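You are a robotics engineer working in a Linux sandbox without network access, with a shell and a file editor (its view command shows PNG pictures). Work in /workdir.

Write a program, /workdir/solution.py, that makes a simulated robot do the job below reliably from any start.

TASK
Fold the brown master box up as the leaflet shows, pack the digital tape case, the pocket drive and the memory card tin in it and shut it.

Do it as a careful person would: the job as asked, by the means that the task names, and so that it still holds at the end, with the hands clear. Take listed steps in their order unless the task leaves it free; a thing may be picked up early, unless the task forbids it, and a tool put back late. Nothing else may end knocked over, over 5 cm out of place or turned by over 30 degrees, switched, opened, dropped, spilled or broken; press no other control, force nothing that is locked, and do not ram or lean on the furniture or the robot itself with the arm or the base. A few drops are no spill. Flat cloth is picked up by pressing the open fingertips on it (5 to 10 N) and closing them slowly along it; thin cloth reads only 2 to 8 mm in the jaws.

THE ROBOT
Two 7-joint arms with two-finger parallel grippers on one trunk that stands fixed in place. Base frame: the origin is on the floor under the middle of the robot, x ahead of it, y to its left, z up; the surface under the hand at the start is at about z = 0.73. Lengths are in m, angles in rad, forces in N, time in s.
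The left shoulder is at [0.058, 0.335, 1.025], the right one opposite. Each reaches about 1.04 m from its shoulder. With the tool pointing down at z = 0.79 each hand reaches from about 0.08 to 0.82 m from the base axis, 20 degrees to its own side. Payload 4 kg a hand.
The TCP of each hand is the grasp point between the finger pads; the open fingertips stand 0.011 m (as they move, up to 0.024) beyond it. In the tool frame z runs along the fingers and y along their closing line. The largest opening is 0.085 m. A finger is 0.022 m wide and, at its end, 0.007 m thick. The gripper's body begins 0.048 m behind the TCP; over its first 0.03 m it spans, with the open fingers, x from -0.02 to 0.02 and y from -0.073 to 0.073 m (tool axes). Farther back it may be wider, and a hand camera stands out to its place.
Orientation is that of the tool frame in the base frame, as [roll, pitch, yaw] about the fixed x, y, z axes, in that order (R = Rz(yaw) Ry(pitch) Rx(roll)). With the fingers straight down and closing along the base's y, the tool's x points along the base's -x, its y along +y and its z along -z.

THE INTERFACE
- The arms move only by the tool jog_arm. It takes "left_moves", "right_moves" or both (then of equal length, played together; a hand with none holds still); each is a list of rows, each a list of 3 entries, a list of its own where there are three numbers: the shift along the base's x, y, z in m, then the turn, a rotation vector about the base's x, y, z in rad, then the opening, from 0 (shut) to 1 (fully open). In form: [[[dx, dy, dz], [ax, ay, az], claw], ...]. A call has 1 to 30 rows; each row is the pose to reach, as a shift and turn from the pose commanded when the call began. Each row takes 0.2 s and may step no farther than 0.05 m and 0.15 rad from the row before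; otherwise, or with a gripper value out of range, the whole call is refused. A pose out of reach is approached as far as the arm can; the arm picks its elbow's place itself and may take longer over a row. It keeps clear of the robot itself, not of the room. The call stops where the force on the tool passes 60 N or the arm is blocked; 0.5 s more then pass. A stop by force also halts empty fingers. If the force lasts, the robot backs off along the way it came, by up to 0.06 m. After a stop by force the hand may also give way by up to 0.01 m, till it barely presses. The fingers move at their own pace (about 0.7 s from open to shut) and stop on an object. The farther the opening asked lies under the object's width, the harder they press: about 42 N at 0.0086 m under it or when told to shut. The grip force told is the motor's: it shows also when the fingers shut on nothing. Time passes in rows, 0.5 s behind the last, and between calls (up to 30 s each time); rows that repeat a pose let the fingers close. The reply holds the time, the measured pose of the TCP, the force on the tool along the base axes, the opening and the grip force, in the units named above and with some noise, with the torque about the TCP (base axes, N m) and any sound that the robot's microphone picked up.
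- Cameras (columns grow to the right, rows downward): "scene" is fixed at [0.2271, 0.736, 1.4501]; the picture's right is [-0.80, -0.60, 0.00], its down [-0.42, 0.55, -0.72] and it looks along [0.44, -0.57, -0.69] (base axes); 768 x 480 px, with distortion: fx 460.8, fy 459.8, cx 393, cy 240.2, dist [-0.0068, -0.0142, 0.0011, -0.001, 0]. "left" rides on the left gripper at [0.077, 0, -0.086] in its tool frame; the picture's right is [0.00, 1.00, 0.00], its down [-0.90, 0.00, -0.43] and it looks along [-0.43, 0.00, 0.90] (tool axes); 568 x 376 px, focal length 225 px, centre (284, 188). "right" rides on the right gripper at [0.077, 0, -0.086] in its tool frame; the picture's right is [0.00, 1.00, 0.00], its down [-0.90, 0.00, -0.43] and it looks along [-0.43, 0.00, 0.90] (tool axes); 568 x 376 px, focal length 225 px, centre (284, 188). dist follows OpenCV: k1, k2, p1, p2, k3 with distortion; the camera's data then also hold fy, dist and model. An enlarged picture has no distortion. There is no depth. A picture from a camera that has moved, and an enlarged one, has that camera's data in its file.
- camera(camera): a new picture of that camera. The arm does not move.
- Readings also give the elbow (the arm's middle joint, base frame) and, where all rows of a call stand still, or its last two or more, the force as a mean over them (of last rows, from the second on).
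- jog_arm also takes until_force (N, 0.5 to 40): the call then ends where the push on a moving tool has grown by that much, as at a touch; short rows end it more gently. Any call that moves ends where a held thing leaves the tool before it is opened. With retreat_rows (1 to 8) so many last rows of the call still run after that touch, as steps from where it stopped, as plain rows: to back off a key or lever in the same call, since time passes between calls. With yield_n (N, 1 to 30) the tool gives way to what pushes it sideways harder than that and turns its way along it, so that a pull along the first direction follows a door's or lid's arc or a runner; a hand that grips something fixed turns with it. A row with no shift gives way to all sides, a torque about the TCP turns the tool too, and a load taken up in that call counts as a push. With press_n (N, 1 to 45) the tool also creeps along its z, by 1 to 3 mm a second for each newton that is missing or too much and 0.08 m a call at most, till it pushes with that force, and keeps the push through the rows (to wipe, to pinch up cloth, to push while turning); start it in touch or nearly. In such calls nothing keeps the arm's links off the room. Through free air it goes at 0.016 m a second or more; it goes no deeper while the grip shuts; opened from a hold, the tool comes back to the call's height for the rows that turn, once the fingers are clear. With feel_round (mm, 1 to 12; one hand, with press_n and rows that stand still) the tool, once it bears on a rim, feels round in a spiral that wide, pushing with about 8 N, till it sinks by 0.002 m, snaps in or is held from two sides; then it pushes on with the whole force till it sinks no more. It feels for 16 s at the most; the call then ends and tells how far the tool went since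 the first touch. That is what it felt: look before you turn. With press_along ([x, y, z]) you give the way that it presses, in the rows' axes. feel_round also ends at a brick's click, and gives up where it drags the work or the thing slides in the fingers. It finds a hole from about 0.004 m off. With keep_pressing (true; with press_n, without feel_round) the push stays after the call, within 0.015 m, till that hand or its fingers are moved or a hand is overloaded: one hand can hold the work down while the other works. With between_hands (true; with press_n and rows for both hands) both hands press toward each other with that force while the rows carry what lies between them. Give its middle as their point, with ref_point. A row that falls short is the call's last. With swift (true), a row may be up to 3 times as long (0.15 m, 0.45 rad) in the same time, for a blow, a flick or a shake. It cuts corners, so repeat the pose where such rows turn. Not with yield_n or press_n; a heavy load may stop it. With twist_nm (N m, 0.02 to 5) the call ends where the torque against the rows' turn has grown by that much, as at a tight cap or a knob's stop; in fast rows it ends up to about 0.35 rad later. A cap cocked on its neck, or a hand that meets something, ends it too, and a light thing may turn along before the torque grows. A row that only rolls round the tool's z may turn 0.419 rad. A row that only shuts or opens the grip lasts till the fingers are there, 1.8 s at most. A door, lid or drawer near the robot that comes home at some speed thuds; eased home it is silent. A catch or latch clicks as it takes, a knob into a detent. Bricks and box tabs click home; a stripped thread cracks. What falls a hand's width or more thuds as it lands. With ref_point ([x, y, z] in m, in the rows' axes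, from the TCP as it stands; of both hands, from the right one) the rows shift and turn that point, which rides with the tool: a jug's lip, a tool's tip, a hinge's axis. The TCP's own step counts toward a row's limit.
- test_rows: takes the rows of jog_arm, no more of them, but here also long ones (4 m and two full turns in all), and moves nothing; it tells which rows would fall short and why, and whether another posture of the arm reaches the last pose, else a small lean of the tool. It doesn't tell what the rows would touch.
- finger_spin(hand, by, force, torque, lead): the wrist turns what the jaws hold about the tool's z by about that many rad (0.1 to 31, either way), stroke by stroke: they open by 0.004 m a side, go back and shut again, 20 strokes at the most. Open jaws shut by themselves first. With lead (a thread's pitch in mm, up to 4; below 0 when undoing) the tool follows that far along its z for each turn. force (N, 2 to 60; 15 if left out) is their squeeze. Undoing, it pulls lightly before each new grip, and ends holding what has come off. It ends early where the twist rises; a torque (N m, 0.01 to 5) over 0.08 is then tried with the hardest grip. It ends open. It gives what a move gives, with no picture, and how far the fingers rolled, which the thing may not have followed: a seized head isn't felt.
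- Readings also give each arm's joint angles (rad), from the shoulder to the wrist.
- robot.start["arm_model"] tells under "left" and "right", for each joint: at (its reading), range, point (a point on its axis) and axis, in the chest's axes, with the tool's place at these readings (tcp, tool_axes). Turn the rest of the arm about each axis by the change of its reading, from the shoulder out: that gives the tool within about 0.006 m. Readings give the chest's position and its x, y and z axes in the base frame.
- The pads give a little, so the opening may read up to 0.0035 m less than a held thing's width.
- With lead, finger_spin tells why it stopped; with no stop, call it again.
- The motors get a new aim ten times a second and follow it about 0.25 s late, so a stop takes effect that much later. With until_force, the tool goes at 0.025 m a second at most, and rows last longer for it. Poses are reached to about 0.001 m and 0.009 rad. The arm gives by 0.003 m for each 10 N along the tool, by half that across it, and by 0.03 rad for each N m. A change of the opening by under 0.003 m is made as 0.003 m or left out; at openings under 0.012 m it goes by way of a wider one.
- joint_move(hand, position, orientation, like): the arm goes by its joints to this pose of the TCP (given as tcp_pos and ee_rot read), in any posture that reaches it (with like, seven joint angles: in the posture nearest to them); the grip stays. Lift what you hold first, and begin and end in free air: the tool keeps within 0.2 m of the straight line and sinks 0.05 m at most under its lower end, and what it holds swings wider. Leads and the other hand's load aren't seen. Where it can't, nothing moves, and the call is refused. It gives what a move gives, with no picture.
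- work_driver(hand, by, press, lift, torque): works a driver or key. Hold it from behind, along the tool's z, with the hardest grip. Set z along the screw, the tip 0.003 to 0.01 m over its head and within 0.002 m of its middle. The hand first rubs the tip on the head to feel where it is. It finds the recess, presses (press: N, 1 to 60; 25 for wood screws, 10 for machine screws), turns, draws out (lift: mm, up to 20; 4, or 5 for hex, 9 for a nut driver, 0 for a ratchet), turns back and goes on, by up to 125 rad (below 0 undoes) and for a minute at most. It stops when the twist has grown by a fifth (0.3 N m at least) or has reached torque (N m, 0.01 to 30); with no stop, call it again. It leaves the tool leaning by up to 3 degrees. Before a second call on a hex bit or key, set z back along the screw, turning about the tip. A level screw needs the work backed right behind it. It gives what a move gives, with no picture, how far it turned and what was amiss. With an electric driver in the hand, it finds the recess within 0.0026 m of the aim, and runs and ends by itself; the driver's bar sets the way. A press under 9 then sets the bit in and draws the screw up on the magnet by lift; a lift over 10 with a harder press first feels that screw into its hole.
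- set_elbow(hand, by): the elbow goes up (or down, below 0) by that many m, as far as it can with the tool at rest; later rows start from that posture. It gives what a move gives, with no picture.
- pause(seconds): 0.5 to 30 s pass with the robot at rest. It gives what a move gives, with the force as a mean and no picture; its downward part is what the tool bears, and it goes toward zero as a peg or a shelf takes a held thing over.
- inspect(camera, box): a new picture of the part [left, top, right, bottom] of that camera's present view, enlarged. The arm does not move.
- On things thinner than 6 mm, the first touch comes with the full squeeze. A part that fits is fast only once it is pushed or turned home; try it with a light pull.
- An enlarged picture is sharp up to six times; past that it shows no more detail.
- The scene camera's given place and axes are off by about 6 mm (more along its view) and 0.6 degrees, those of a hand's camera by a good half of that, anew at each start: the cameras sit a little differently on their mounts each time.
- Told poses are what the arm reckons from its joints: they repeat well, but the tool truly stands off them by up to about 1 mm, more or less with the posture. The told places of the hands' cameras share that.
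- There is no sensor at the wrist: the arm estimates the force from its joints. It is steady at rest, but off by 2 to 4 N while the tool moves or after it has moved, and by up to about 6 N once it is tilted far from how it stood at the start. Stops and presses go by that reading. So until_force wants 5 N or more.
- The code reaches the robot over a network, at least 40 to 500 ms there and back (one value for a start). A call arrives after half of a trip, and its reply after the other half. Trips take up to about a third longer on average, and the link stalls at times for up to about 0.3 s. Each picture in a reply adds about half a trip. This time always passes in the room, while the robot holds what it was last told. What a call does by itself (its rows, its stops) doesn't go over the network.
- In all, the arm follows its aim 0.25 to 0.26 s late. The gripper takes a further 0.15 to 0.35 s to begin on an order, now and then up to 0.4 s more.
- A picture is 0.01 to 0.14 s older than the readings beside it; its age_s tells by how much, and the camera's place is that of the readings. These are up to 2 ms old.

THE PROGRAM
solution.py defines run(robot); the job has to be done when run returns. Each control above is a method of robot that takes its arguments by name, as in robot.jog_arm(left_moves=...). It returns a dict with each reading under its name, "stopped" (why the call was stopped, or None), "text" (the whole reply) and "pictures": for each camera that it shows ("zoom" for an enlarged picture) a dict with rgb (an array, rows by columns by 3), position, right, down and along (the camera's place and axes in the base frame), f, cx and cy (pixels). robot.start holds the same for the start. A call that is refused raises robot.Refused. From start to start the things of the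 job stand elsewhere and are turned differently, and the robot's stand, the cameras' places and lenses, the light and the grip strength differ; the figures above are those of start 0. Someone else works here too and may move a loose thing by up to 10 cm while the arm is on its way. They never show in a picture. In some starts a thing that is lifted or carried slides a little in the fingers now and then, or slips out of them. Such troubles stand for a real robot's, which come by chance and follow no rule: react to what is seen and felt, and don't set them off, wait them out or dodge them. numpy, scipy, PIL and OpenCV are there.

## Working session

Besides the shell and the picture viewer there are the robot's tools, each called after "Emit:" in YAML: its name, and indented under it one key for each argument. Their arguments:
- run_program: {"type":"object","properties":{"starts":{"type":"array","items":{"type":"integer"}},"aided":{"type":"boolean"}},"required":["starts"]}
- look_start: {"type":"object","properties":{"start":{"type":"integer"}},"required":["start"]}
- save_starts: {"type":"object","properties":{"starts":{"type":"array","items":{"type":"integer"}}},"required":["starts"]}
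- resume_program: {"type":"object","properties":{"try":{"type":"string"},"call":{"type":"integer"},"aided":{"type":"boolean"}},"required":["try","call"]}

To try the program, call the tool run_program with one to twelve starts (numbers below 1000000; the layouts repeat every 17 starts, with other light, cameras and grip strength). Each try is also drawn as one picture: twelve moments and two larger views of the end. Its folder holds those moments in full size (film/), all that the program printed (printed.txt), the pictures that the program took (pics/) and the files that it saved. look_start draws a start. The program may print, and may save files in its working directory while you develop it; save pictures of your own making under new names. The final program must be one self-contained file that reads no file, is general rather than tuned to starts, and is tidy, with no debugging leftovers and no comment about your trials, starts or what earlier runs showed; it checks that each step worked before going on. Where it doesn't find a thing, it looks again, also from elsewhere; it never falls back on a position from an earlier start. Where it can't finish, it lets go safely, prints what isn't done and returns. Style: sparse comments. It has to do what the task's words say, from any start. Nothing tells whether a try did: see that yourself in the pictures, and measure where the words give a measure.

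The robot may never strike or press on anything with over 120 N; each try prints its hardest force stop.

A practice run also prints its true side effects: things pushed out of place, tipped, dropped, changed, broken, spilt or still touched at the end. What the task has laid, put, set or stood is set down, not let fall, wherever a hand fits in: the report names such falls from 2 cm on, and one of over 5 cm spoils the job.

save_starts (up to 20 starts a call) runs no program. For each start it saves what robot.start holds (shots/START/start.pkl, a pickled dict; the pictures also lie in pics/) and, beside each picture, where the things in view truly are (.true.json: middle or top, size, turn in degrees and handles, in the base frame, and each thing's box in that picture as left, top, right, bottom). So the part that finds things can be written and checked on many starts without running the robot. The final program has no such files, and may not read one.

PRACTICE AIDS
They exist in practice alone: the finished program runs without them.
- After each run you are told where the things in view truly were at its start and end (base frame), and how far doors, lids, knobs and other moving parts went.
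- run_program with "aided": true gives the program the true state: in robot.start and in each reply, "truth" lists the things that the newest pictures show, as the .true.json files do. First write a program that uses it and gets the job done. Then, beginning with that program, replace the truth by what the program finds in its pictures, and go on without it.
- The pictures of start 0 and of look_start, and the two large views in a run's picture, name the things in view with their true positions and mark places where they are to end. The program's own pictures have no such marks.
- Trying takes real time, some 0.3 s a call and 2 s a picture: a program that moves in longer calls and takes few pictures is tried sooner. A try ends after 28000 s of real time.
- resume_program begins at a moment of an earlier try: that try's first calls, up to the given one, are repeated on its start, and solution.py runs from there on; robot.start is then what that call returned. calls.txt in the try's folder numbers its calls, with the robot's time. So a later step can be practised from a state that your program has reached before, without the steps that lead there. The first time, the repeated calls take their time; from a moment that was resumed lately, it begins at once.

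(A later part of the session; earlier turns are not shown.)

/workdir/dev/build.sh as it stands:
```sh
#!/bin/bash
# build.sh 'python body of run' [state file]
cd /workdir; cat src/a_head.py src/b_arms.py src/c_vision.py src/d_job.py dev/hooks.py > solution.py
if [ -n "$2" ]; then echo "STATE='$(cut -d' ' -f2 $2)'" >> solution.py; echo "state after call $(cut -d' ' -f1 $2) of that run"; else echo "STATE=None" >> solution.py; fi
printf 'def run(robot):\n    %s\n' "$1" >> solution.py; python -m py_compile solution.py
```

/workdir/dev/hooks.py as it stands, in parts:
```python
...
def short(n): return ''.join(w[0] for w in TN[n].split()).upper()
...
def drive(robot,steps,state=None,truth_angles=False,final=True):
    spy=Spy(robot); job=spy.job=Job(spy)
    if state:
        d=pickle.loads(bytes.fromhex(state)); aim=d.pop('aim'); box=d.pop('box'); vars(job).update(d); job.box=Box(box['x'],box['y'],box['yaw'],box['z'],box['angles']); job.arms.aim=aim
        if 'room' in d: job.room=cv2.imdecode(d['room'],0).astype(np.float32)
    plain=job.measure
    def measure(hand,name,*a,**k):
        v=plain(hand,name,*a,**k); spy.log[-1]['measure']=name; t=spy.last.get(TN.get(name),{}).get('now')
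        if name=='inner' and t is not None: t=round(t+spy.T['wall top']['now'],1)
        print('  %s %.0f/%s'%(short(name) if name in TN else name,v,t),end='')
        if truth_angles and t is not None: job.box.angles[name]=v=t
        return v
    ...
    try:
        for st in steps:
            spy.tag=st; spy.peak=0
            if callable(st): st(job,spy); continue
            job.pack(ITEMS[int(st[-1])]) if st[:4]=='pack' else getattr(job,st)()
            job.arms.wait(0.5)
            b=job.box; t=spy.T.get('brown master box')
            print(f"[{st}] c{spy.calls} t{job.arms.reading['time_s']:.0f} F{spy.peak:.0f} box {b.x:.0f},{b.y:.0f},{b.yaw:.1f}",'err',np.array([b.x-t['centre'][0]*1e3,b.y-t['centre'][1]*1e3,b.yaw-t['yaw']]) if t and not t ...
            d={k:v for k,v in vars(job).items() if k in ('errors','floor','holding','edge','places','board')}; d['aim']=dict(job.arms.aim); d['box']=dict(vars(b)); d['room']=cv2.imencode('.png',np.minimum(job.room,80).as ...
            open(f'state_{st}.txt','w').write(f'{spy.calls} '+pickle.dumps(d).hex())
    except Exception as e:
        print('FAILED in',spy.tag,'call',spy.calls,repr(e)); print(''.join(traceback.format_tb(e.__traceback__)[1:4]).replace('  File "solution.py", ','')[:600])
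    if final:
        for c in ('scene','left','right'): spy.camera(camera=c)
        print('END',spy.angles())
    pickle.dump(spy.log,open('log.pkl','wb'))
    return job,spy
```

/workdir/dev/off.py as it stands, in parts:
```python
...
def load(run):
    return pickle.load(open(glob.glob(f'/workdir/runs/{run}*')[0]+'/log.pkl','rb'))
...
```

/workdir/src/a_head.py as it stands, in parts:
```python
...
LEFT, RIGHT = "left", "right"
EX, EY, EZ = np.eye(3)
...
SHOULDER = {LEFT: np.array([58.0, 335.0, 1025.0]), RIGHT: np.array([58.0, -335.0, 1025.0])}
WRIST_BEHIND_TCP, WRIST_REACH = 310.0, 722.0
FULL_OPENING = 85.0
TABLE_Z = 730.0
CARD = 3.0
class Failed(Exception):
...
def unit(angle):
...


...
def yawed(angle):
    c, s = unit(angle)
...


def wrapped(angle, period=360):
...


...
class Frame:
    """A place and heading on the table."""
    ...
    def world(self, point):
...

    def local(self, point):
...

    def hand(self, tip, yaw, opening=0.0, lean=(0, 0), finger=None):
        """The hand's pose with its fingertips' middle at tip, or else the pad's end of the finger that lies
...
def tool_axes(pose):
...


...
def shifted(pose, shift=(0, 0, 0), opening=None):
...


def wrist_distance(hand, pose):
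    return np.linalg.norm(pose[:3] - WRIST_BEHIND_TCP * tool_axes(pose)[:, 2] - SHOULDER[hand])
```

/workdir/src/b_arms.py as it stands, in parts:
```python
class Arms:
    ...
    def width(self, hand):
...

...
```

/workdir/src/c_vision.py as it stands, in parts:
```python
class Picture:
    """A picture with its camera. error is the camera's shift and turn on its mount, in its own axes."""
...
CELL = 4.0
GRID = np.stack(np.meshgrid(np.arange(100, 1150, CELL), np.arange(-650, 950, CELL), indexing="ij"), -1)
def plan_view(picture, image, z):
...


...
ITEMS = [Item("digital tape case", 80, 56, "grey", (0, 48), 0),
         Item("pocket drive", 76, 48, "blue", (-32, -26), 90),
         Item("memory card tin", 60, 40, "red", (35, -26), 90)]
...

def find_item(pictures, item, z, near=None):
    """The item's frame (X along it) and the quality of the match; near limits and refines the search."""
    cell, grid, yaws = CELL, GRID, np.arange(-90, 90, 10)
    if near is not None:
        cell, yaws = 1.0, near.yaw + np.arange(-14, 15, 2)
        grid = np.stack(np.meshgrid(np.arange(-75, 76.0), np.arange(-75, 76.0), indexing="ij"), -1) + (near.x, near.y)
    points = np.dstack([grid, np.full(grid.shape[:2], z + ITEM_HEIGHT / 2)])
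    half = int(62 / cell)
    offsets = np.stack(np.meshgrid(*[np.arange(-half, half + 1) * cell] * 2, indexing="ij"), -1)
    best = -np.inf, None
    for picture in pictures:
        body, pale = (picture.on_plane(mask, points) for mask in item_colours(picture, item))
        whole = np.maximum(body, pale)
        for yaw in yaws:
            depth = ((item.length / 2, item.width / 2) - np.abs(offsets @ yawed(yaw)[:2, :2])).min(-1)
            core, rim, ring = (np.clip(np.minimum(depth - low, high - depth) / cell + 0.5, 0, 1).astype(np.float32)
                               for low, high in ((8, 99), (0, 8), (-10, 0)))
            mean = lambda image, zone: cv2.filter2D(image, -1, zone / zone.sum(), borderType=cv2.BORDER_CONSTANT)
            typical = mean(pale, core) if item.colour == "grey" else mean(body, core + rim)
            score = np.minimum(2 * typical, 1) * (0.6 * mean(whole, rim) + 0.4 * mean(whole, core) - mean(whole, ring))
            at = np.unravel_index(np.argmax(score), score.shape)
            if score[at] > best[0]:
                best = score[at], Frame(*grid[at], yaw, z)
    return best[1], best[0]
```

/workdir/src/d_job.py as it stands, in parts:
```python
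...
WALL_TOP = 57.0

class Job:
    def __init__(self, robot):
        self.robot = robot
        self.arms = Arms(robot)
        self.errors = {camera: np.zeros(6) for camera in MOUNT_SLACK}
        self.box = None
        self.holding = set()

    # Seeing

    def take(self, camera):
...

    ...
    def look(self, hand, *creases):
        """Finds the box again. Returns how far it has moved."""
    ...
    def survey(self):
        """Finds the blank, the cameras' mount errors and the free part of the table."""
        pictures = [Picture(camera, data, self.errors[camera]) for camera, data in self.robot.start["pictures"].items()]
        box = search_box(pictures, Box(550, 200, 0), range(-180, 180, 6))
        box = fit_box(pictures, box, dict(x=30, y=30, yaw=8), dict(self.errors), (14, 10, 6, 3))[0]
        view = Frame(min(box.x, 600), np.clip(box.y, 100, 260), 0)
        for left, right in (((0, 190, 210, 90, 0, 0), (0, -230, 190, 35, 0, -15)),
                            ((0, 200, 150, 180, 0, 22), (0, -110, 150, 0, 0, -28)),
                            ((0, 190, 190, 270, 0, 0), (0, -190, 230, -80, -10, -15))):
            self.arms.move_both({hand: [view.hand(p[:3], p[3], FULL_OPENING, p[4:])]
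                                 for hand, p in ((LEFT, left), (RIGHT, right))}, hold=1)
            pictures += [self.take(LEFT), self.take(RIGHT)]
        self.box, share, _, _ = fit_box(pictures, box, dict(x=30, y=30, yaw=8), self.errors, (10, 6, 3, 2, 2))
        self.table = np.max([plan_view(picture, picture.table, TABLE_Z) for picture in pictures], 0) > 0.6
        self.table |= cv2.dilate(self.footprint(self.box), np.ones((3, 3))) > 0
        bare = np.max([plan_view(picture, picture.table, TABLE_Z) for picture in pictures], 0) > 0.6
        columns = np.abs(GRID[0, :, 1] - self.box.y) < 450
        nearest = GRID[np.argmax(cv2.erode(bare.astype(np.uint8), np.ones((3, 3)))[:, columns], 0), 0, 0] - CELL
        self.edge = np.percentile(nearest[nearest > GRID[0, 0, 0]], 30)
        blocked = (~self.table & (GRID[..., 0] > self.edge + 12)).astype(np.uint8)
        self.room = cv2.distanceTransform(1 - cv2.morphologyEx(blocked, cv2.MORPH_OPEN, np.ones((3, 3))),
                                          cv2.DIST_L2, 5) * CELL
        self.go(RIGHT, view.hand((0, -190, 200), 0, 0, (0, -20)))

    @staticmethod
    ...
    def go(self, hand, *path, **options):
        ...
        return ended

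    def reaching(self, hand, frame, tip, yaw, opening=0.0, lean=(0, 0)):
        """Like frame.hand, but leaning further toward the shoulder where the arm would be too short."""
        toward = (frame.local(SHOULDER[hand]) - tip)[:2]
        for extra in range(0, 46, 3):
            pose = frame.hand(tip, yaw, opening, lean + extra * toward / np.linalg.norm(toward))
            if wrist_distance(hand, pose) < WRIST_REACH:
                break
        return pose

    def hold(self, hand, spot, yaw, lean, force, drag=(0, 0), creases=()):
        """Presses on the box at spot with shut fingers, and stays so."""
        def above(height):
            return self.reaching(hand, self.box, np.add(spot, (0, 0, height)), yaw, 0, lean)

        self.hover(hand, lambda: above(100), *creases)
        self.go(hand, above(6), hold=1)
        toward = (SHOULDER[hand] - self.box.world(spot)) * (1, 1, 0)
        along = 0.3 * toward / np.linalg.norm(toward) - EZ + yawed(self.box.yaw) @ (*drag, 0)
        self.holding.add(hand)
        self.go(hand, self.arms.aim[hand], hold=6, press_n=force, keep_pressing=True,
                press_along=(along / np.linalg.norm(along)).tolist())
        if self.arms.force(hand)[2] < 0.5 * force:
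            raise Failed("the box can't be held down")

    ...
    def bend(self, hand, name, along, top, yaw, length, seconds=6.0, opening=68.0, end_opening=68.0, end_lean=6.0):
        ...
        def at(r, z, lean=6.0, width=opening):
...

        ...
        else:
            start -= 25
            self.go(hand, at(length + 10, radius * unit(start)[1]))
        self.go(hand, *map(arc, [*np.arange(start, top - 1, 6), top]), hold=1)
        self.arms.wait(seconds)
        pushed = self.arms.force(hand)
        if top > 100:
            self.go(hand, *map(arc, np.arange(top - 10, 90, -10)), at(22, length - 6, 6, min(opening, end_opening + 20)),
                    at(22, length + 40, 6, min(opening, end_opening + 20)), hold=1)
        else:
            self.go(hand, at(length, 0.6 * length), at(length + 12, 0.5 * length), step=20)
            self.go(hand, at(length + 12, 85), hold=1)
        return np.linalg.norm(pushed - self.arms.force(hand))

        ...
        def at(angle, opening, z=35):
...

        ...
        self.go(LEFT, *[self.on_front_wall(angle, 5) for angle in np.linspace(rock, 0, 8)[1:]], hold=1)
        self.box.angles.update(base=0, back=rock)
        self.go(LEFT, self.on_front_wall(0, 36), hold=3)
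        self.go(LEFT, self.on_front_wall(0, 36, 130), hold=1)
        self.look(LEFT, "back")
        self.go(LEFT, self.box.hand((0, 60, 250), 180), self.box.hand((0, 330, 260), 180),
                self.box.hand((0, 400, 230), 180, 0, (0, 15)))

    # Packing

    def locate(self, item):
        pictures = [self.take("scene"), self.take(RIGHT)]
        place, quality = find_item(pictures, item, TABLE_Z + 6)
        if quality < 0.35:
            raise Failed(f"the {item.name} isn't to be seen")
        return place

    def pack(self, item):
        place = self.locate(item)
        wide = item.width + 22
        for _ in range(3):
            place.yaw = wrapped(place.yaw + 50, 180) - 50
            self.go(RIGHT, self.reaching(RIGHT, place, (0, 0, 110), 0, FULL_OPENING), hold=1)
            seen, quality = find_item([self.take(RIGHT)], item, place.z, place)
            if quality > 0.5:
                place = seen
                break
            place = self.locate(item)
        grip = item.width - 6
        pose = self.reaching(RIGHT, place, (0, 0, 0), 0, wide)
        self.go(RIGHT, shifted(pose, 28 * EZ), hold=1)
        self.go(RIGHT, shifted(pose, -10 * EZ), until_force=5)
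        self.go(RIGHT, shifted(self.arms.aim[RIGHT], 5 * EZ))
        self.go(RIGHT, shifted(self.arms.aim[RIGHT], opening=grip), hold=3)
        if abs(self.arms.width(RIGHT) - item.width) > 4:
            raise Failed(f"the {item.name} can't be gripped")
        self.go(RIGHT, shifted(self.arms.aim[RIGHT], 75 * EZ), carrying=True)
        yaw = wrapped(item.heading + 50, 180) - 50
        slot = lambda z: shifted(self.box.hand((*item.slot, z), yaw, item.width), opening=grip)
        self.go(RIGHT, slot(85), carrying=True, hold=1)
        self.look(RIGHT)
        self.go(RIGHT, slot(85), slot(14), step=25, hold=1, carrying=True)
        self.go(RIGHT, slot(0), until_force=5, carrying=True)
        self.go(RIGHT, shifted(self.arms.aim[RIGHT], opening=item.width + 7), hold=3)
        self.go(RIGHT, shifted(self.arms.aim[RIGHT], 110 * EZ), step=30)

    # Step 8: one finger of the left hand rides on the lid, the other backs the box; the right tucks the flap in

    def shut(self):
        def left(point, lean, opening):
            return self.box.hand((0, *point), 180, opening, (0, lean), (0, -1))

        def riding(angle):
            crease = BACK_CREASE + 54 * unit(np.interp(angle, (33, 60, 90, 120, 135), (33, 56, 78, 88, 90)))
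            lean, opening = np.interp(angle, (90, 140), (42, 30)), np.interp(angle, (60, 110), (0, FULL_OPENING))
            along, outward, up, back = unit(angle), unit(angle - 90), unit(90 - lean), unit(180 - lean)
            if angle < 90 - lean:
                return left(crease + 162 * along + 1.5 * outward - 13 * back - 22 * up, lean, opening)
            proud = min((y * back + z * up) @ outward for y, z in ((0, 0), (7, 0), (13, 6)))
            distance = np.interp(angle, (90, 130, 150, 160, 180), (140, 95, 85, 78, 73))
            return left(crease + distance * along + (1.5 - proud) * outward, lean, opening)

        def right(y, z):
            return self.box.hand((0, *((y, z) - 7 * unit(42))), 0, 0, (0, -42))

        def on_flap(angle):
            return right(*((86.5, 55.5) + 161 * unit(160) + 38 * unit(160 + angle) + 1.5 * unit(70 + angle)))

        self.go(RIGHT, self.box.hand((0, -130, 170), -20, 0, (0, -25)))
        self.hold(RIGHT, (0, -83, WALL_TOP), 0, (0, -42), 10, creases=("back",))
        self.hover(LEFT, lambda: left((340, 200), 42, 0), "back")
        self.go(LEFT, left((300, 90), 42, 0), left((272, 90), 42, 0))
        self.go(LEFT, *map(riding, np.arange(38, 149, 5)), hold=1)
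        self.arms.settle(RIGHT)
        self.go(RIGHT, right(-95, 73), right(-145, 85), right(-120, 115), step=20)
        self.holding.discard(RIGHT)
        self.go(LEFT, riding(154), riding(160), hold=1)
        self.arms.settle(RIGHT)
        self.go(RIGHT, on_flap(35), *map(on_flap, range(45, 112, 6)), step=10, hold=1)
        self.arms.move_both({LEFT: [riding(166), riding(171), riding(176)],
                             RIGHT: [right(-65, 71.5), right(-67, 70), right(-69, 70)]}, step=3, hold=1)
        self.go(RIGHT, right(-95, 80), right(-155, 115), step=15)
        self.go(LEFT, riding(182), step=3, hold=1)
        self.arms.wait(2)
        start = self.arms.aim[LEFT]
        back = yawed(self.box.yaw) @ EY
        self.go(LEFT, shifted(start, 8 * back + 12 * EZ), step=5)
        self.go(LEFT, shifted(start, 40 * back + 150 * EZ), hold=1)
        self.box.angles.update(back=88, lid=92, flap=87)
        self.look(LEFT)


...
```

```bash
cd /workdir; grep -n "def run" -A40 runs/039_start1/solution.py | tail -34 | cut -c1-240 | head -24; cat runs/041_start1/printed.txt | cut -c1-200 | head -20
```

```text
332:def run(robot):
333-    J=Job(robot); A=J.A; s=J; h='left'
334-    s.F=Frame((0.517,0.079),-0.3)
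335-    R=rx(42); A.cmd['right'][2]=0
336-    s.go('right',s.at([0,-83,63],R,0),hold=1)
337-    s.go('right',(None,None,0),hold=6,press_n=10,press_along=[0,0,-1],keep_pressing=True)
338-    cs=lambda a:np.array([np.cos(np.radians(a)),np.sin(np.radians(a))])
339-    def at(p,t,w): 
340-        Rr=rx(-t)@rz(180); fin=np.sign((Rr@DOWN@EY)@-EY)
341-        return s.at([0,*p],Rr,w,fin)
342-    def arc(T):
343-        b=np.interp(T,[33,60,90,120,135],[33,56,78,88,90]); u=cs(T); n=cs(T-90)
344-        t=np.interp(T,[90,140],[42,30]); w=np.interp(T,[60,110],[0,85]); d=np.interp(T,[90,130,150,160,180],[140,95,85,78,73])
345-        H=np.array([86.5,1.5])+54*cs(b); up=cs(90-t); out=cs(180-t)
346-        if T<90-t: return at(H+162*u+1.5*n-13*out-22*up,t,w)
347-        c=min((y*out+z*up)@n for y,z in ((0,0),(7,0),(13,6)))
348-        return at(H+d*u+(1.5-c)*n,t,w)
349-    s.go(h,at((330,200),42,0),at((300,90),42,0),at((272,90),42,0),hold=1); s.look(['right'],'set')
350-    for t0,t1 in ((33,90),(90,130),(130,148)):
351-        s.go(h,*[arc(t) for t in np.linspace(t0,t1,int((t1-t0)/5)+1)[1:]],hold=1); print(A.force(h)); s.look(['right'],str(t1))
352-    s.sync('right'); s.go('right',s.at([0,-100,68],R,0),s.at([0,-150,80],R,0),s.at([0,-125,110],R,0),step=0.02)
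353-    s.go(h,arc(154),arc(160),hold=1); s.look(['right'],'160'); s.wait(0.5)
354-    def push(a,T=160,r=38):
355-        P=np.array([86.5,55.5])+161*cs(T)+r*cs(T+a)+1.5*cs(T+a-90)
start [0.517, 0.079] 0.0  BW=90 FW=90 IW=100 LLW=92 LS=89 L=68 LF=52 RBE=90 RLW=91 RS=89 WT=79
[1.1 2.9 1.5] [ 0.3 -3.7 -0.1]
pushed [0.517, 0.079] 0.0  BW=88 FW=90 IW=100 LFE=90 LLW=92 LS=89 L=72 LF=106 RBE=89 RLW=91 RS=89 WT=79
[-0.4  5.  10.6] [ 0.8 -3.6 -2.6]
166 [0.518, 0.079] 0.0  BW=89 FW=90 IW=100 LLW=92 LS=89 L=73 LF=108 RBE=90 RLW=91 RS=89 WT=79
[ 0.   6.5 12.6] [-0.5 -4.  -3.2]
171 [0.518, 0.079] 0.0  BW=88 FW=90 IW=100 LFE=90 LLW=92 LS=89 L=77 LF=106 RBE=90 RLW=91 RS=89 WT=79
[ 0.   6.6 12.6] [-0.2 -5.  -3.4]
176 [0.518, 0.079] 0.0  BW=87 FW=90 IW=100 LLW=92 LS=89 L=84 LF=94 RBE=89 RLW=91 RS=89 WT=79
[ 1.3 -0.8  4.9]
right off [0.517, 0.076] 0.0  BW=87 FW=90 IW=100 LLW=92 LS=89 L=87 LF=91 RBE=89 RLW=91 RS=89 WT=79
[1.9 0.9 4.6]
180 [0.517, 0.076] 0.0  BW=88 FW=90 IW=100 LLW=91 LS=89 L=90 LF=89 RBE=90 RLW=90 RS=89 WT=79
[1.8 1.5 6.1]
185 [0.517, 0.076] 0.0  BW=88 FW=90 IW=100 LLW=91 LS=90 L=94 LF=85 RBE=90 RLW=90 RS=90 WT=79
[ 0.1  2.5 16.3]
190 [0.517, 0.076] 0.0  BW=88 FW=90 IW=100 LLW=91 LS=90 L=95 LF=85 RBE=90 RLW=90 RS=90 WT=79
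free [0.516, 0.079] 0.0  BW=88 FW=90 IW=100 LLW=91 LS=90 L=95 LF=85 RBE=90 RLW=90 RS=90 WT=79
10 s [0.516, 0.079] 0.0  BW=88 FW=90 IW=100 LLW=91 LS=90 L=95 LF=85 RBE=90 RLW=90 RS=90 WT=79
40 s [0.516, 0.079] 0.0  BW=88 FW=90 IW=100 LLW=91 LS=90 L=95 LF=85 RBE=90 RLW=90 RS=90 WT=79
```

```bash
cd /workdir; python - <<'E'
p='src/d_job.py'; s=open(p).read()
s=s.replace("def hold(self, hand, spot, yaw, lean, force, drag=(0, 0), creases=()):","def hold(self, hand, spot, yaw, lean, force, drag=(0, 0), inward=0.3, creases=()):")
s=s.replace("along = 0.3 * toward /","along = inward * toward /")
s=s.replace("""self.hold(RIGHT, (0, -83, WALL_TOP), 0, (0, -42), 10, creases=("back",))""","""self.hold(RIGHT, (0, -71, WALL_TOP + 5), 0, (0, -42), 30, inward=0, creases=("back",))""")
s=s.replace("""                    at(22, length + 40, 6, min(opening, end_opening + 20)), hold=1)""","""                    at(22, length + 30, 6, min(opening, end_opening + 20)), at(-35, length + 55), hold=1)""")
open(p,'w').write(s)
p='dev/build.sh'; s=open(p).read()
s=s.replace("""echo "state after call $(cut -d' ' -f1 $2) of that run";""","""echo "resume at call $(( $(cut -d' ' -f1 $2) + $(grep -c '^[0-9]' $(dirname $2)/calls.txt) - $(cat $(dirname $2)/ncalls.txt) ))";""")
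open(p,'w').write(s)
p='dev/hooks.py'; s=open(p).read()
s=s.replace("    pickle.dump(spy.log,open('log.pkl','wb'))","    pickle.dump(spy.log,open('log.pkl','wb')); open('ncalls.txt','w').write(str(spy.calls))")
open(p,'w').write(s)
E
echo 196 > runs/043_start1/ncalls.txt; head -3 runs/043_start1/calls.txt; tail -2 runs/043_start1/calls.txt;  dev/build.sh 'job,spy=drive(robot,STEPS[12:],STATE)' runs/043_start1/state_pack2.txt
```

```text
1 4.2 s jog_arm
2 4.4 s camera
3 4.8 s camera
324 618.0 s camera
325 618.3 s camera
resume at call 317
```

Emit:
resume_program:
  try: "043_start1"
  call: 317
  aided: true

```text
start 1: the program ran to its end; ended at 650 s after 23 calls; force stops 0; side effects: none; picture: runs/044_start1/film.png
truly, at the start (base frame, m): brown master box middle [0.62, 0.192, 0.731], turned 1.0 degrees; digital tape case middle [0.686, -0.133, 0.747], turned -92.0 degrees; brown master box inside top [0.62, 0.193, 0.733], turned 1.0 degrees; pocket drive middle [0.598, -0.129, 0.747], turned -92.0 degrees; memory card tin middle [0.51, -0.125, 0.747], turned -92.0 degrees; brown master box left side middle [0.497, 0.189, 0.731], turned to 0.0 degrees (shut 90.0, open 0.0); brown master box left back ear middle [0.495, 0.302, 0.731], turned to 0.0 degrees (shut 90.0, open 0.0); brown master box left front ear middle [0.499, 0.077, 0.731], turned to -0.0 degrees (shut 90.0, open 0.0); brown master box back wall middle [0.618, 0.305, 0.731], turned to -0.0 degrees (shut 90.0, open 0.0); brown master box front wall middle [0.622, 0.078, 0.731], turned to -0.0 degrees (shut 90.0, open 0.0); masters board middle [0.598, -0.129, 0.734], turned -92.0 degrees; brown master box wall top middle [0.623, 0.049, 0.731], turned to -0.0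 degrees (shut 90.0, open 0.0); brown master box left lid wing middle [0.504, 0.414, 0.731], turned to 0.0 degrees (shut 90.0, open 0.0); brown master box inner wall middle [0.623, 0.019, 0.731], turned to -0.0 degrees (shut 90.0, open 0.0); brown master box right side middle [0.743, 0.194, 0.731], turned to 0.0 degrees (shut 90.0, open 0.0); brown master box lid middle [0.616, 0.413, 0.731], turned to 0.0 degrees (shut 90.0, open 0.0)
truly, at the end (base frame, m): brown master box middle [0.498, 0.085, 0.731], turned -1.0 degrees; brown master box wall top middle [0.498, 0.001, 0.785], turned to 81.0 degrees (shut 90.0, open 0.0); brown master box front wall middle [0.498, -0.002, 0.758], turned to 89.5 degrees (shut 90.0, open 0.0); brown master box inner wall middle [0.498, 0.005, 0.759], turned to 98.1 degrees (shut 90.0, open 0.0); brown master box lid flap middle [0.498, 0.01, 0.763], turned to 87.4 degrees (shut 90.0, open 0.0); masters board middle [0.598, -0.129, 0.734], turned -92.0 degrees; brown master box back wall middle [0.499, 0.173, 0.758], turned to 87.6 degrees (shut 90.0, open 0.0); brown master box lid middle [0.498, 0.092, 0.785], turned to 92.3 degrees (shut 90.0, open 0.0); brown master box right back ear middle [0.567, 0.168, 0.758], turned to 89.6 degrees (shut 90.0, open 0.0); brown master box left lid wing middle [0.41, 0.089, 0.764], turned to 100.7 degrees (shut 90.0, open 0.0); brown master box right lid wing middle [0.59, 0.088, 0.764], turned to 91.1 degrees (shut 90.0, open 0.0); brown master box right side middle [0.595, 0.084, 0.758], turned to 89.3 degrees (shut 90.0, open 0.0); brown master box left side middle [0.402, 0.086, 0.758], turned to 89.3 degrees (shut 90.0, open 0.0); yellow choir t-shirt middle [0.78, -0.354, 0.763],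 its own corners (two of the hem, then the upper outer ends) [[0.714, -0.357, 0.731], [0.771, -0.359, 0.731], [0.808, -0.452, 0.731], [0.723, -0.276, 0.736]], the middle of its top edge [0.862, -0.36, 0.732], 20% lying open
truly, parts that move: brown master box left side turns from 90 (shut) to 0 (open) degrees: 0 at the start, 0 to 89.3 on the way, 89.3 at the end; brown master box left back ear turns from 90 (shut) to 0 (open) degrees: 0 at the start, 0 to 90 on the way, 89.6 at the end; brown master box left front ear turns from 90 (shut) to 0 (open) degrees: -0 at the start, -0 to 99 on the way, 90.1 at the end; brown master box back wall turns from 90 (shut) to 0 (open) degrees: -0 at the start, -0.3 to 90.4 on the way, 87.6 at the end; brown master box front wall turns from 90 (shut) to 0 (open) degrees: -0 at the start, -0.1 to 91.1 on the way, 89.5 at the end; brown master box wall top turns from 90 (shut) to 0 (open) degrees: -0 at the start, -0 to 85.1 on the way, 81 at the end; brown master box left lid wing turns from 90 (shut) to 0 (open) degrees: 0 at the start, 0 to 170 on the way, 100.7 at the end; brown master box inner wall turns from 90 (shut) to 0 (open) degrees: -0 at the start, -1 to 120.2 on the way, 98.1 at the end
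[shut] c20 t649 F15 box 498,85,-0.3 err [-0.3  0.1  0.7]
END FW=90 WT=81 IW=98 BW=88 L=92 LF=87 LS=89 LLW=101 LFE=90 LBE=90 RS=89 RLW=91 RFE=90 RBE=90
```

```bash
cd /workdir; cat > dev/t6.py <<'E'
exec(open('/workdir/dev/off.py').read())
import json
for k in range(17):
    st=pickle.load(open(f'/workdir/shots/{k}/start.pkl','rb'))
    T={}
    for f in glob.glob(f'/workdir/shots/{k}/**/*.true.json',recursive=True):
        j=json.load(open(f)); j=j if isinstance(j,list) else j.get('things',j)
        for t in j: T[t['name']]=t
    ps=[Picture(c,d,np.zeros(6)) for c,d in st['pictures'].items()]
    s=f'{k:2d}'; t0=time.time()
    for it in ITEMS:
        t=T.get(it.name); f,q=find_item(ps,it,739)
        if t:
            c=np.array(t['centre'])*1e3; v=c[:2]-SHOULDER[RIGHT][:2]
            s+=' | %4.0f %4.0f y%4.0f R%3.0f rel%3.0f e%4.0f q%.2f'%(c[0],c[1],t['yaw'],np.linalg.norm(v),abs(wrapped(t['yaw']-np.degrees(np.arctan2(v[1],v[0])),180)),np.hypot(f.x-c[0],f.y-c[1]),q)
        else: s+=' | unseen %4.0f %4.0f q%.2f'%(f.x,f.y,q)
    print(s,'%.1fs'%(time.time()-t0))
E
python dev/t6.py
```

```text
 0 |  696  -64 y  86 R693 rel 63 e  10 q0.82 |  784  -70 y  86 R773 rel 66 e   9 q0.57 |  872  -77 y  86 R854 rel 68 e   9 q0.61 3.4s
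 1 |  686 -133 y -92 R660 rel 70 e   4 q0.81 |  598 -129 y -92 R578 rel 67 e   8 q0.76 |  510 -125 y -92 R498 rel 63 e   6 q0.57 3.3s
 2 |  421 -223 y  90 R380 rel 73 e  15 q0.83 |  509 -223 y  90 R465 rel 76 e   5 q0.78 |  597 -224 y  90 R550 rel 78 e  19 q0.39 3.4s
 3 |  494  -68 y  85 R511 rel 54 e   3 q0.84 |  581  -76 y  85 R584 rel 59 e   2 q0.76 |  669  -84 y  85 R661 rel 63 e   2 q0.31 3.5s
 4 |  648 -186 y  81 R609 rel 67 e   6 q0.83 |  734 -200 y  81 R689 rel 70 e   3 q0.70 |  821 -214 y  81 R773 rel 72 e   6 q0.52 3.7s
 5 |  530 -238 y-169 R482 rel  1 e   4 q0.84 |  514 -152 y-169 R491 rel 11 e   3 q0.70 |  498  -65 y-169 R516 rel 21 e  11 q0.58 3.8s
 6 |  524  -97 y  88 R523 rel 61 e   5 q0.82 |  612 -100 y  88 R602 rel 65 e   4 q0.77 |  700 -103 y  88 R683 rel 68 e   6 q0.36 3.7s
 7 |  590 -176 y  89 R555 rel 72 e   3 q0.82 |  678 -177 y  89 R640 rel 75 e   4 q0.75 |  766 -178 y  89 R725 rel 76 e   7 q0.39 3.8s
 8 |  680 -143 y -82 R651 rel 81 e   8 q0.81 |  593 -156 y -82 R564 rel 80 e   2 q0.73 |  506 -169 y -82 R478 rel 78 e  20 q0.41 3.7s
 9 |  850  -24 y -74 R851 rel 85 e   6 q0.74 |  765  -48 y -74 R763 rel 84 e   7 q0.61 |  680  -72 y -74 R675 rel 83 e   2 q0.51 3.6s
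10 |  573 -197 y-171 R533 rel  6 e   1 q0.89 |  560 -110 y-171 R550 rel 15 e   4 q0.63 |  546  -23 y-171 R579 rel 24 e  24 q0.65 3.4s
11 |  769 -197 y -93 R724 rel 76 e   8 q0.67 |  681 -192 y -93 R639 rel 74 e   8 q0.70 |  593 -187 y -93 R555 rel 72 e   5 q0.46 3.5s
12 |  753  -83 y -87 R739 rel 73 e   1 q0.76 |  665  -88 y -87 R655 rel 71 e   2 q0.76 |  577  -93 y -87 R573 rel 68 e   1 q0.60 3.4s
13 |  784 -189 y -86 R741 rel 83 e   4 q0.75 |  697 -194 y -86 R654 rel 82 e   9 q0.64 |  609 -200 y -86 R567 rel 80 e   2 q0.62 3.4s
14 |  572  -64 y  95 R581 rel 67 e   4 q0.83 |  660  -57 y  95 R663 rel 70 e   4 q0.76 |  747  -49 y  95 R746 rel 72 e  29 q0.40 3.5s
15 |  685  -71 y-106 R680 rel 51 e  11 q0.80 |  600  -47 y-106 R614 rel 46 e   1 q0.72 |  515  -23 y-106 R553 rel 40 e   7 q0.43 3.6s
16 |  582 -150 y 100 R556 rel 81 e   8 q0.88 |  669 -134 y 100 R643 rel 82 e   7 q0.74 |  755 -118 y 100 R730 rel 83 e   9 q0.44 3.7s
```

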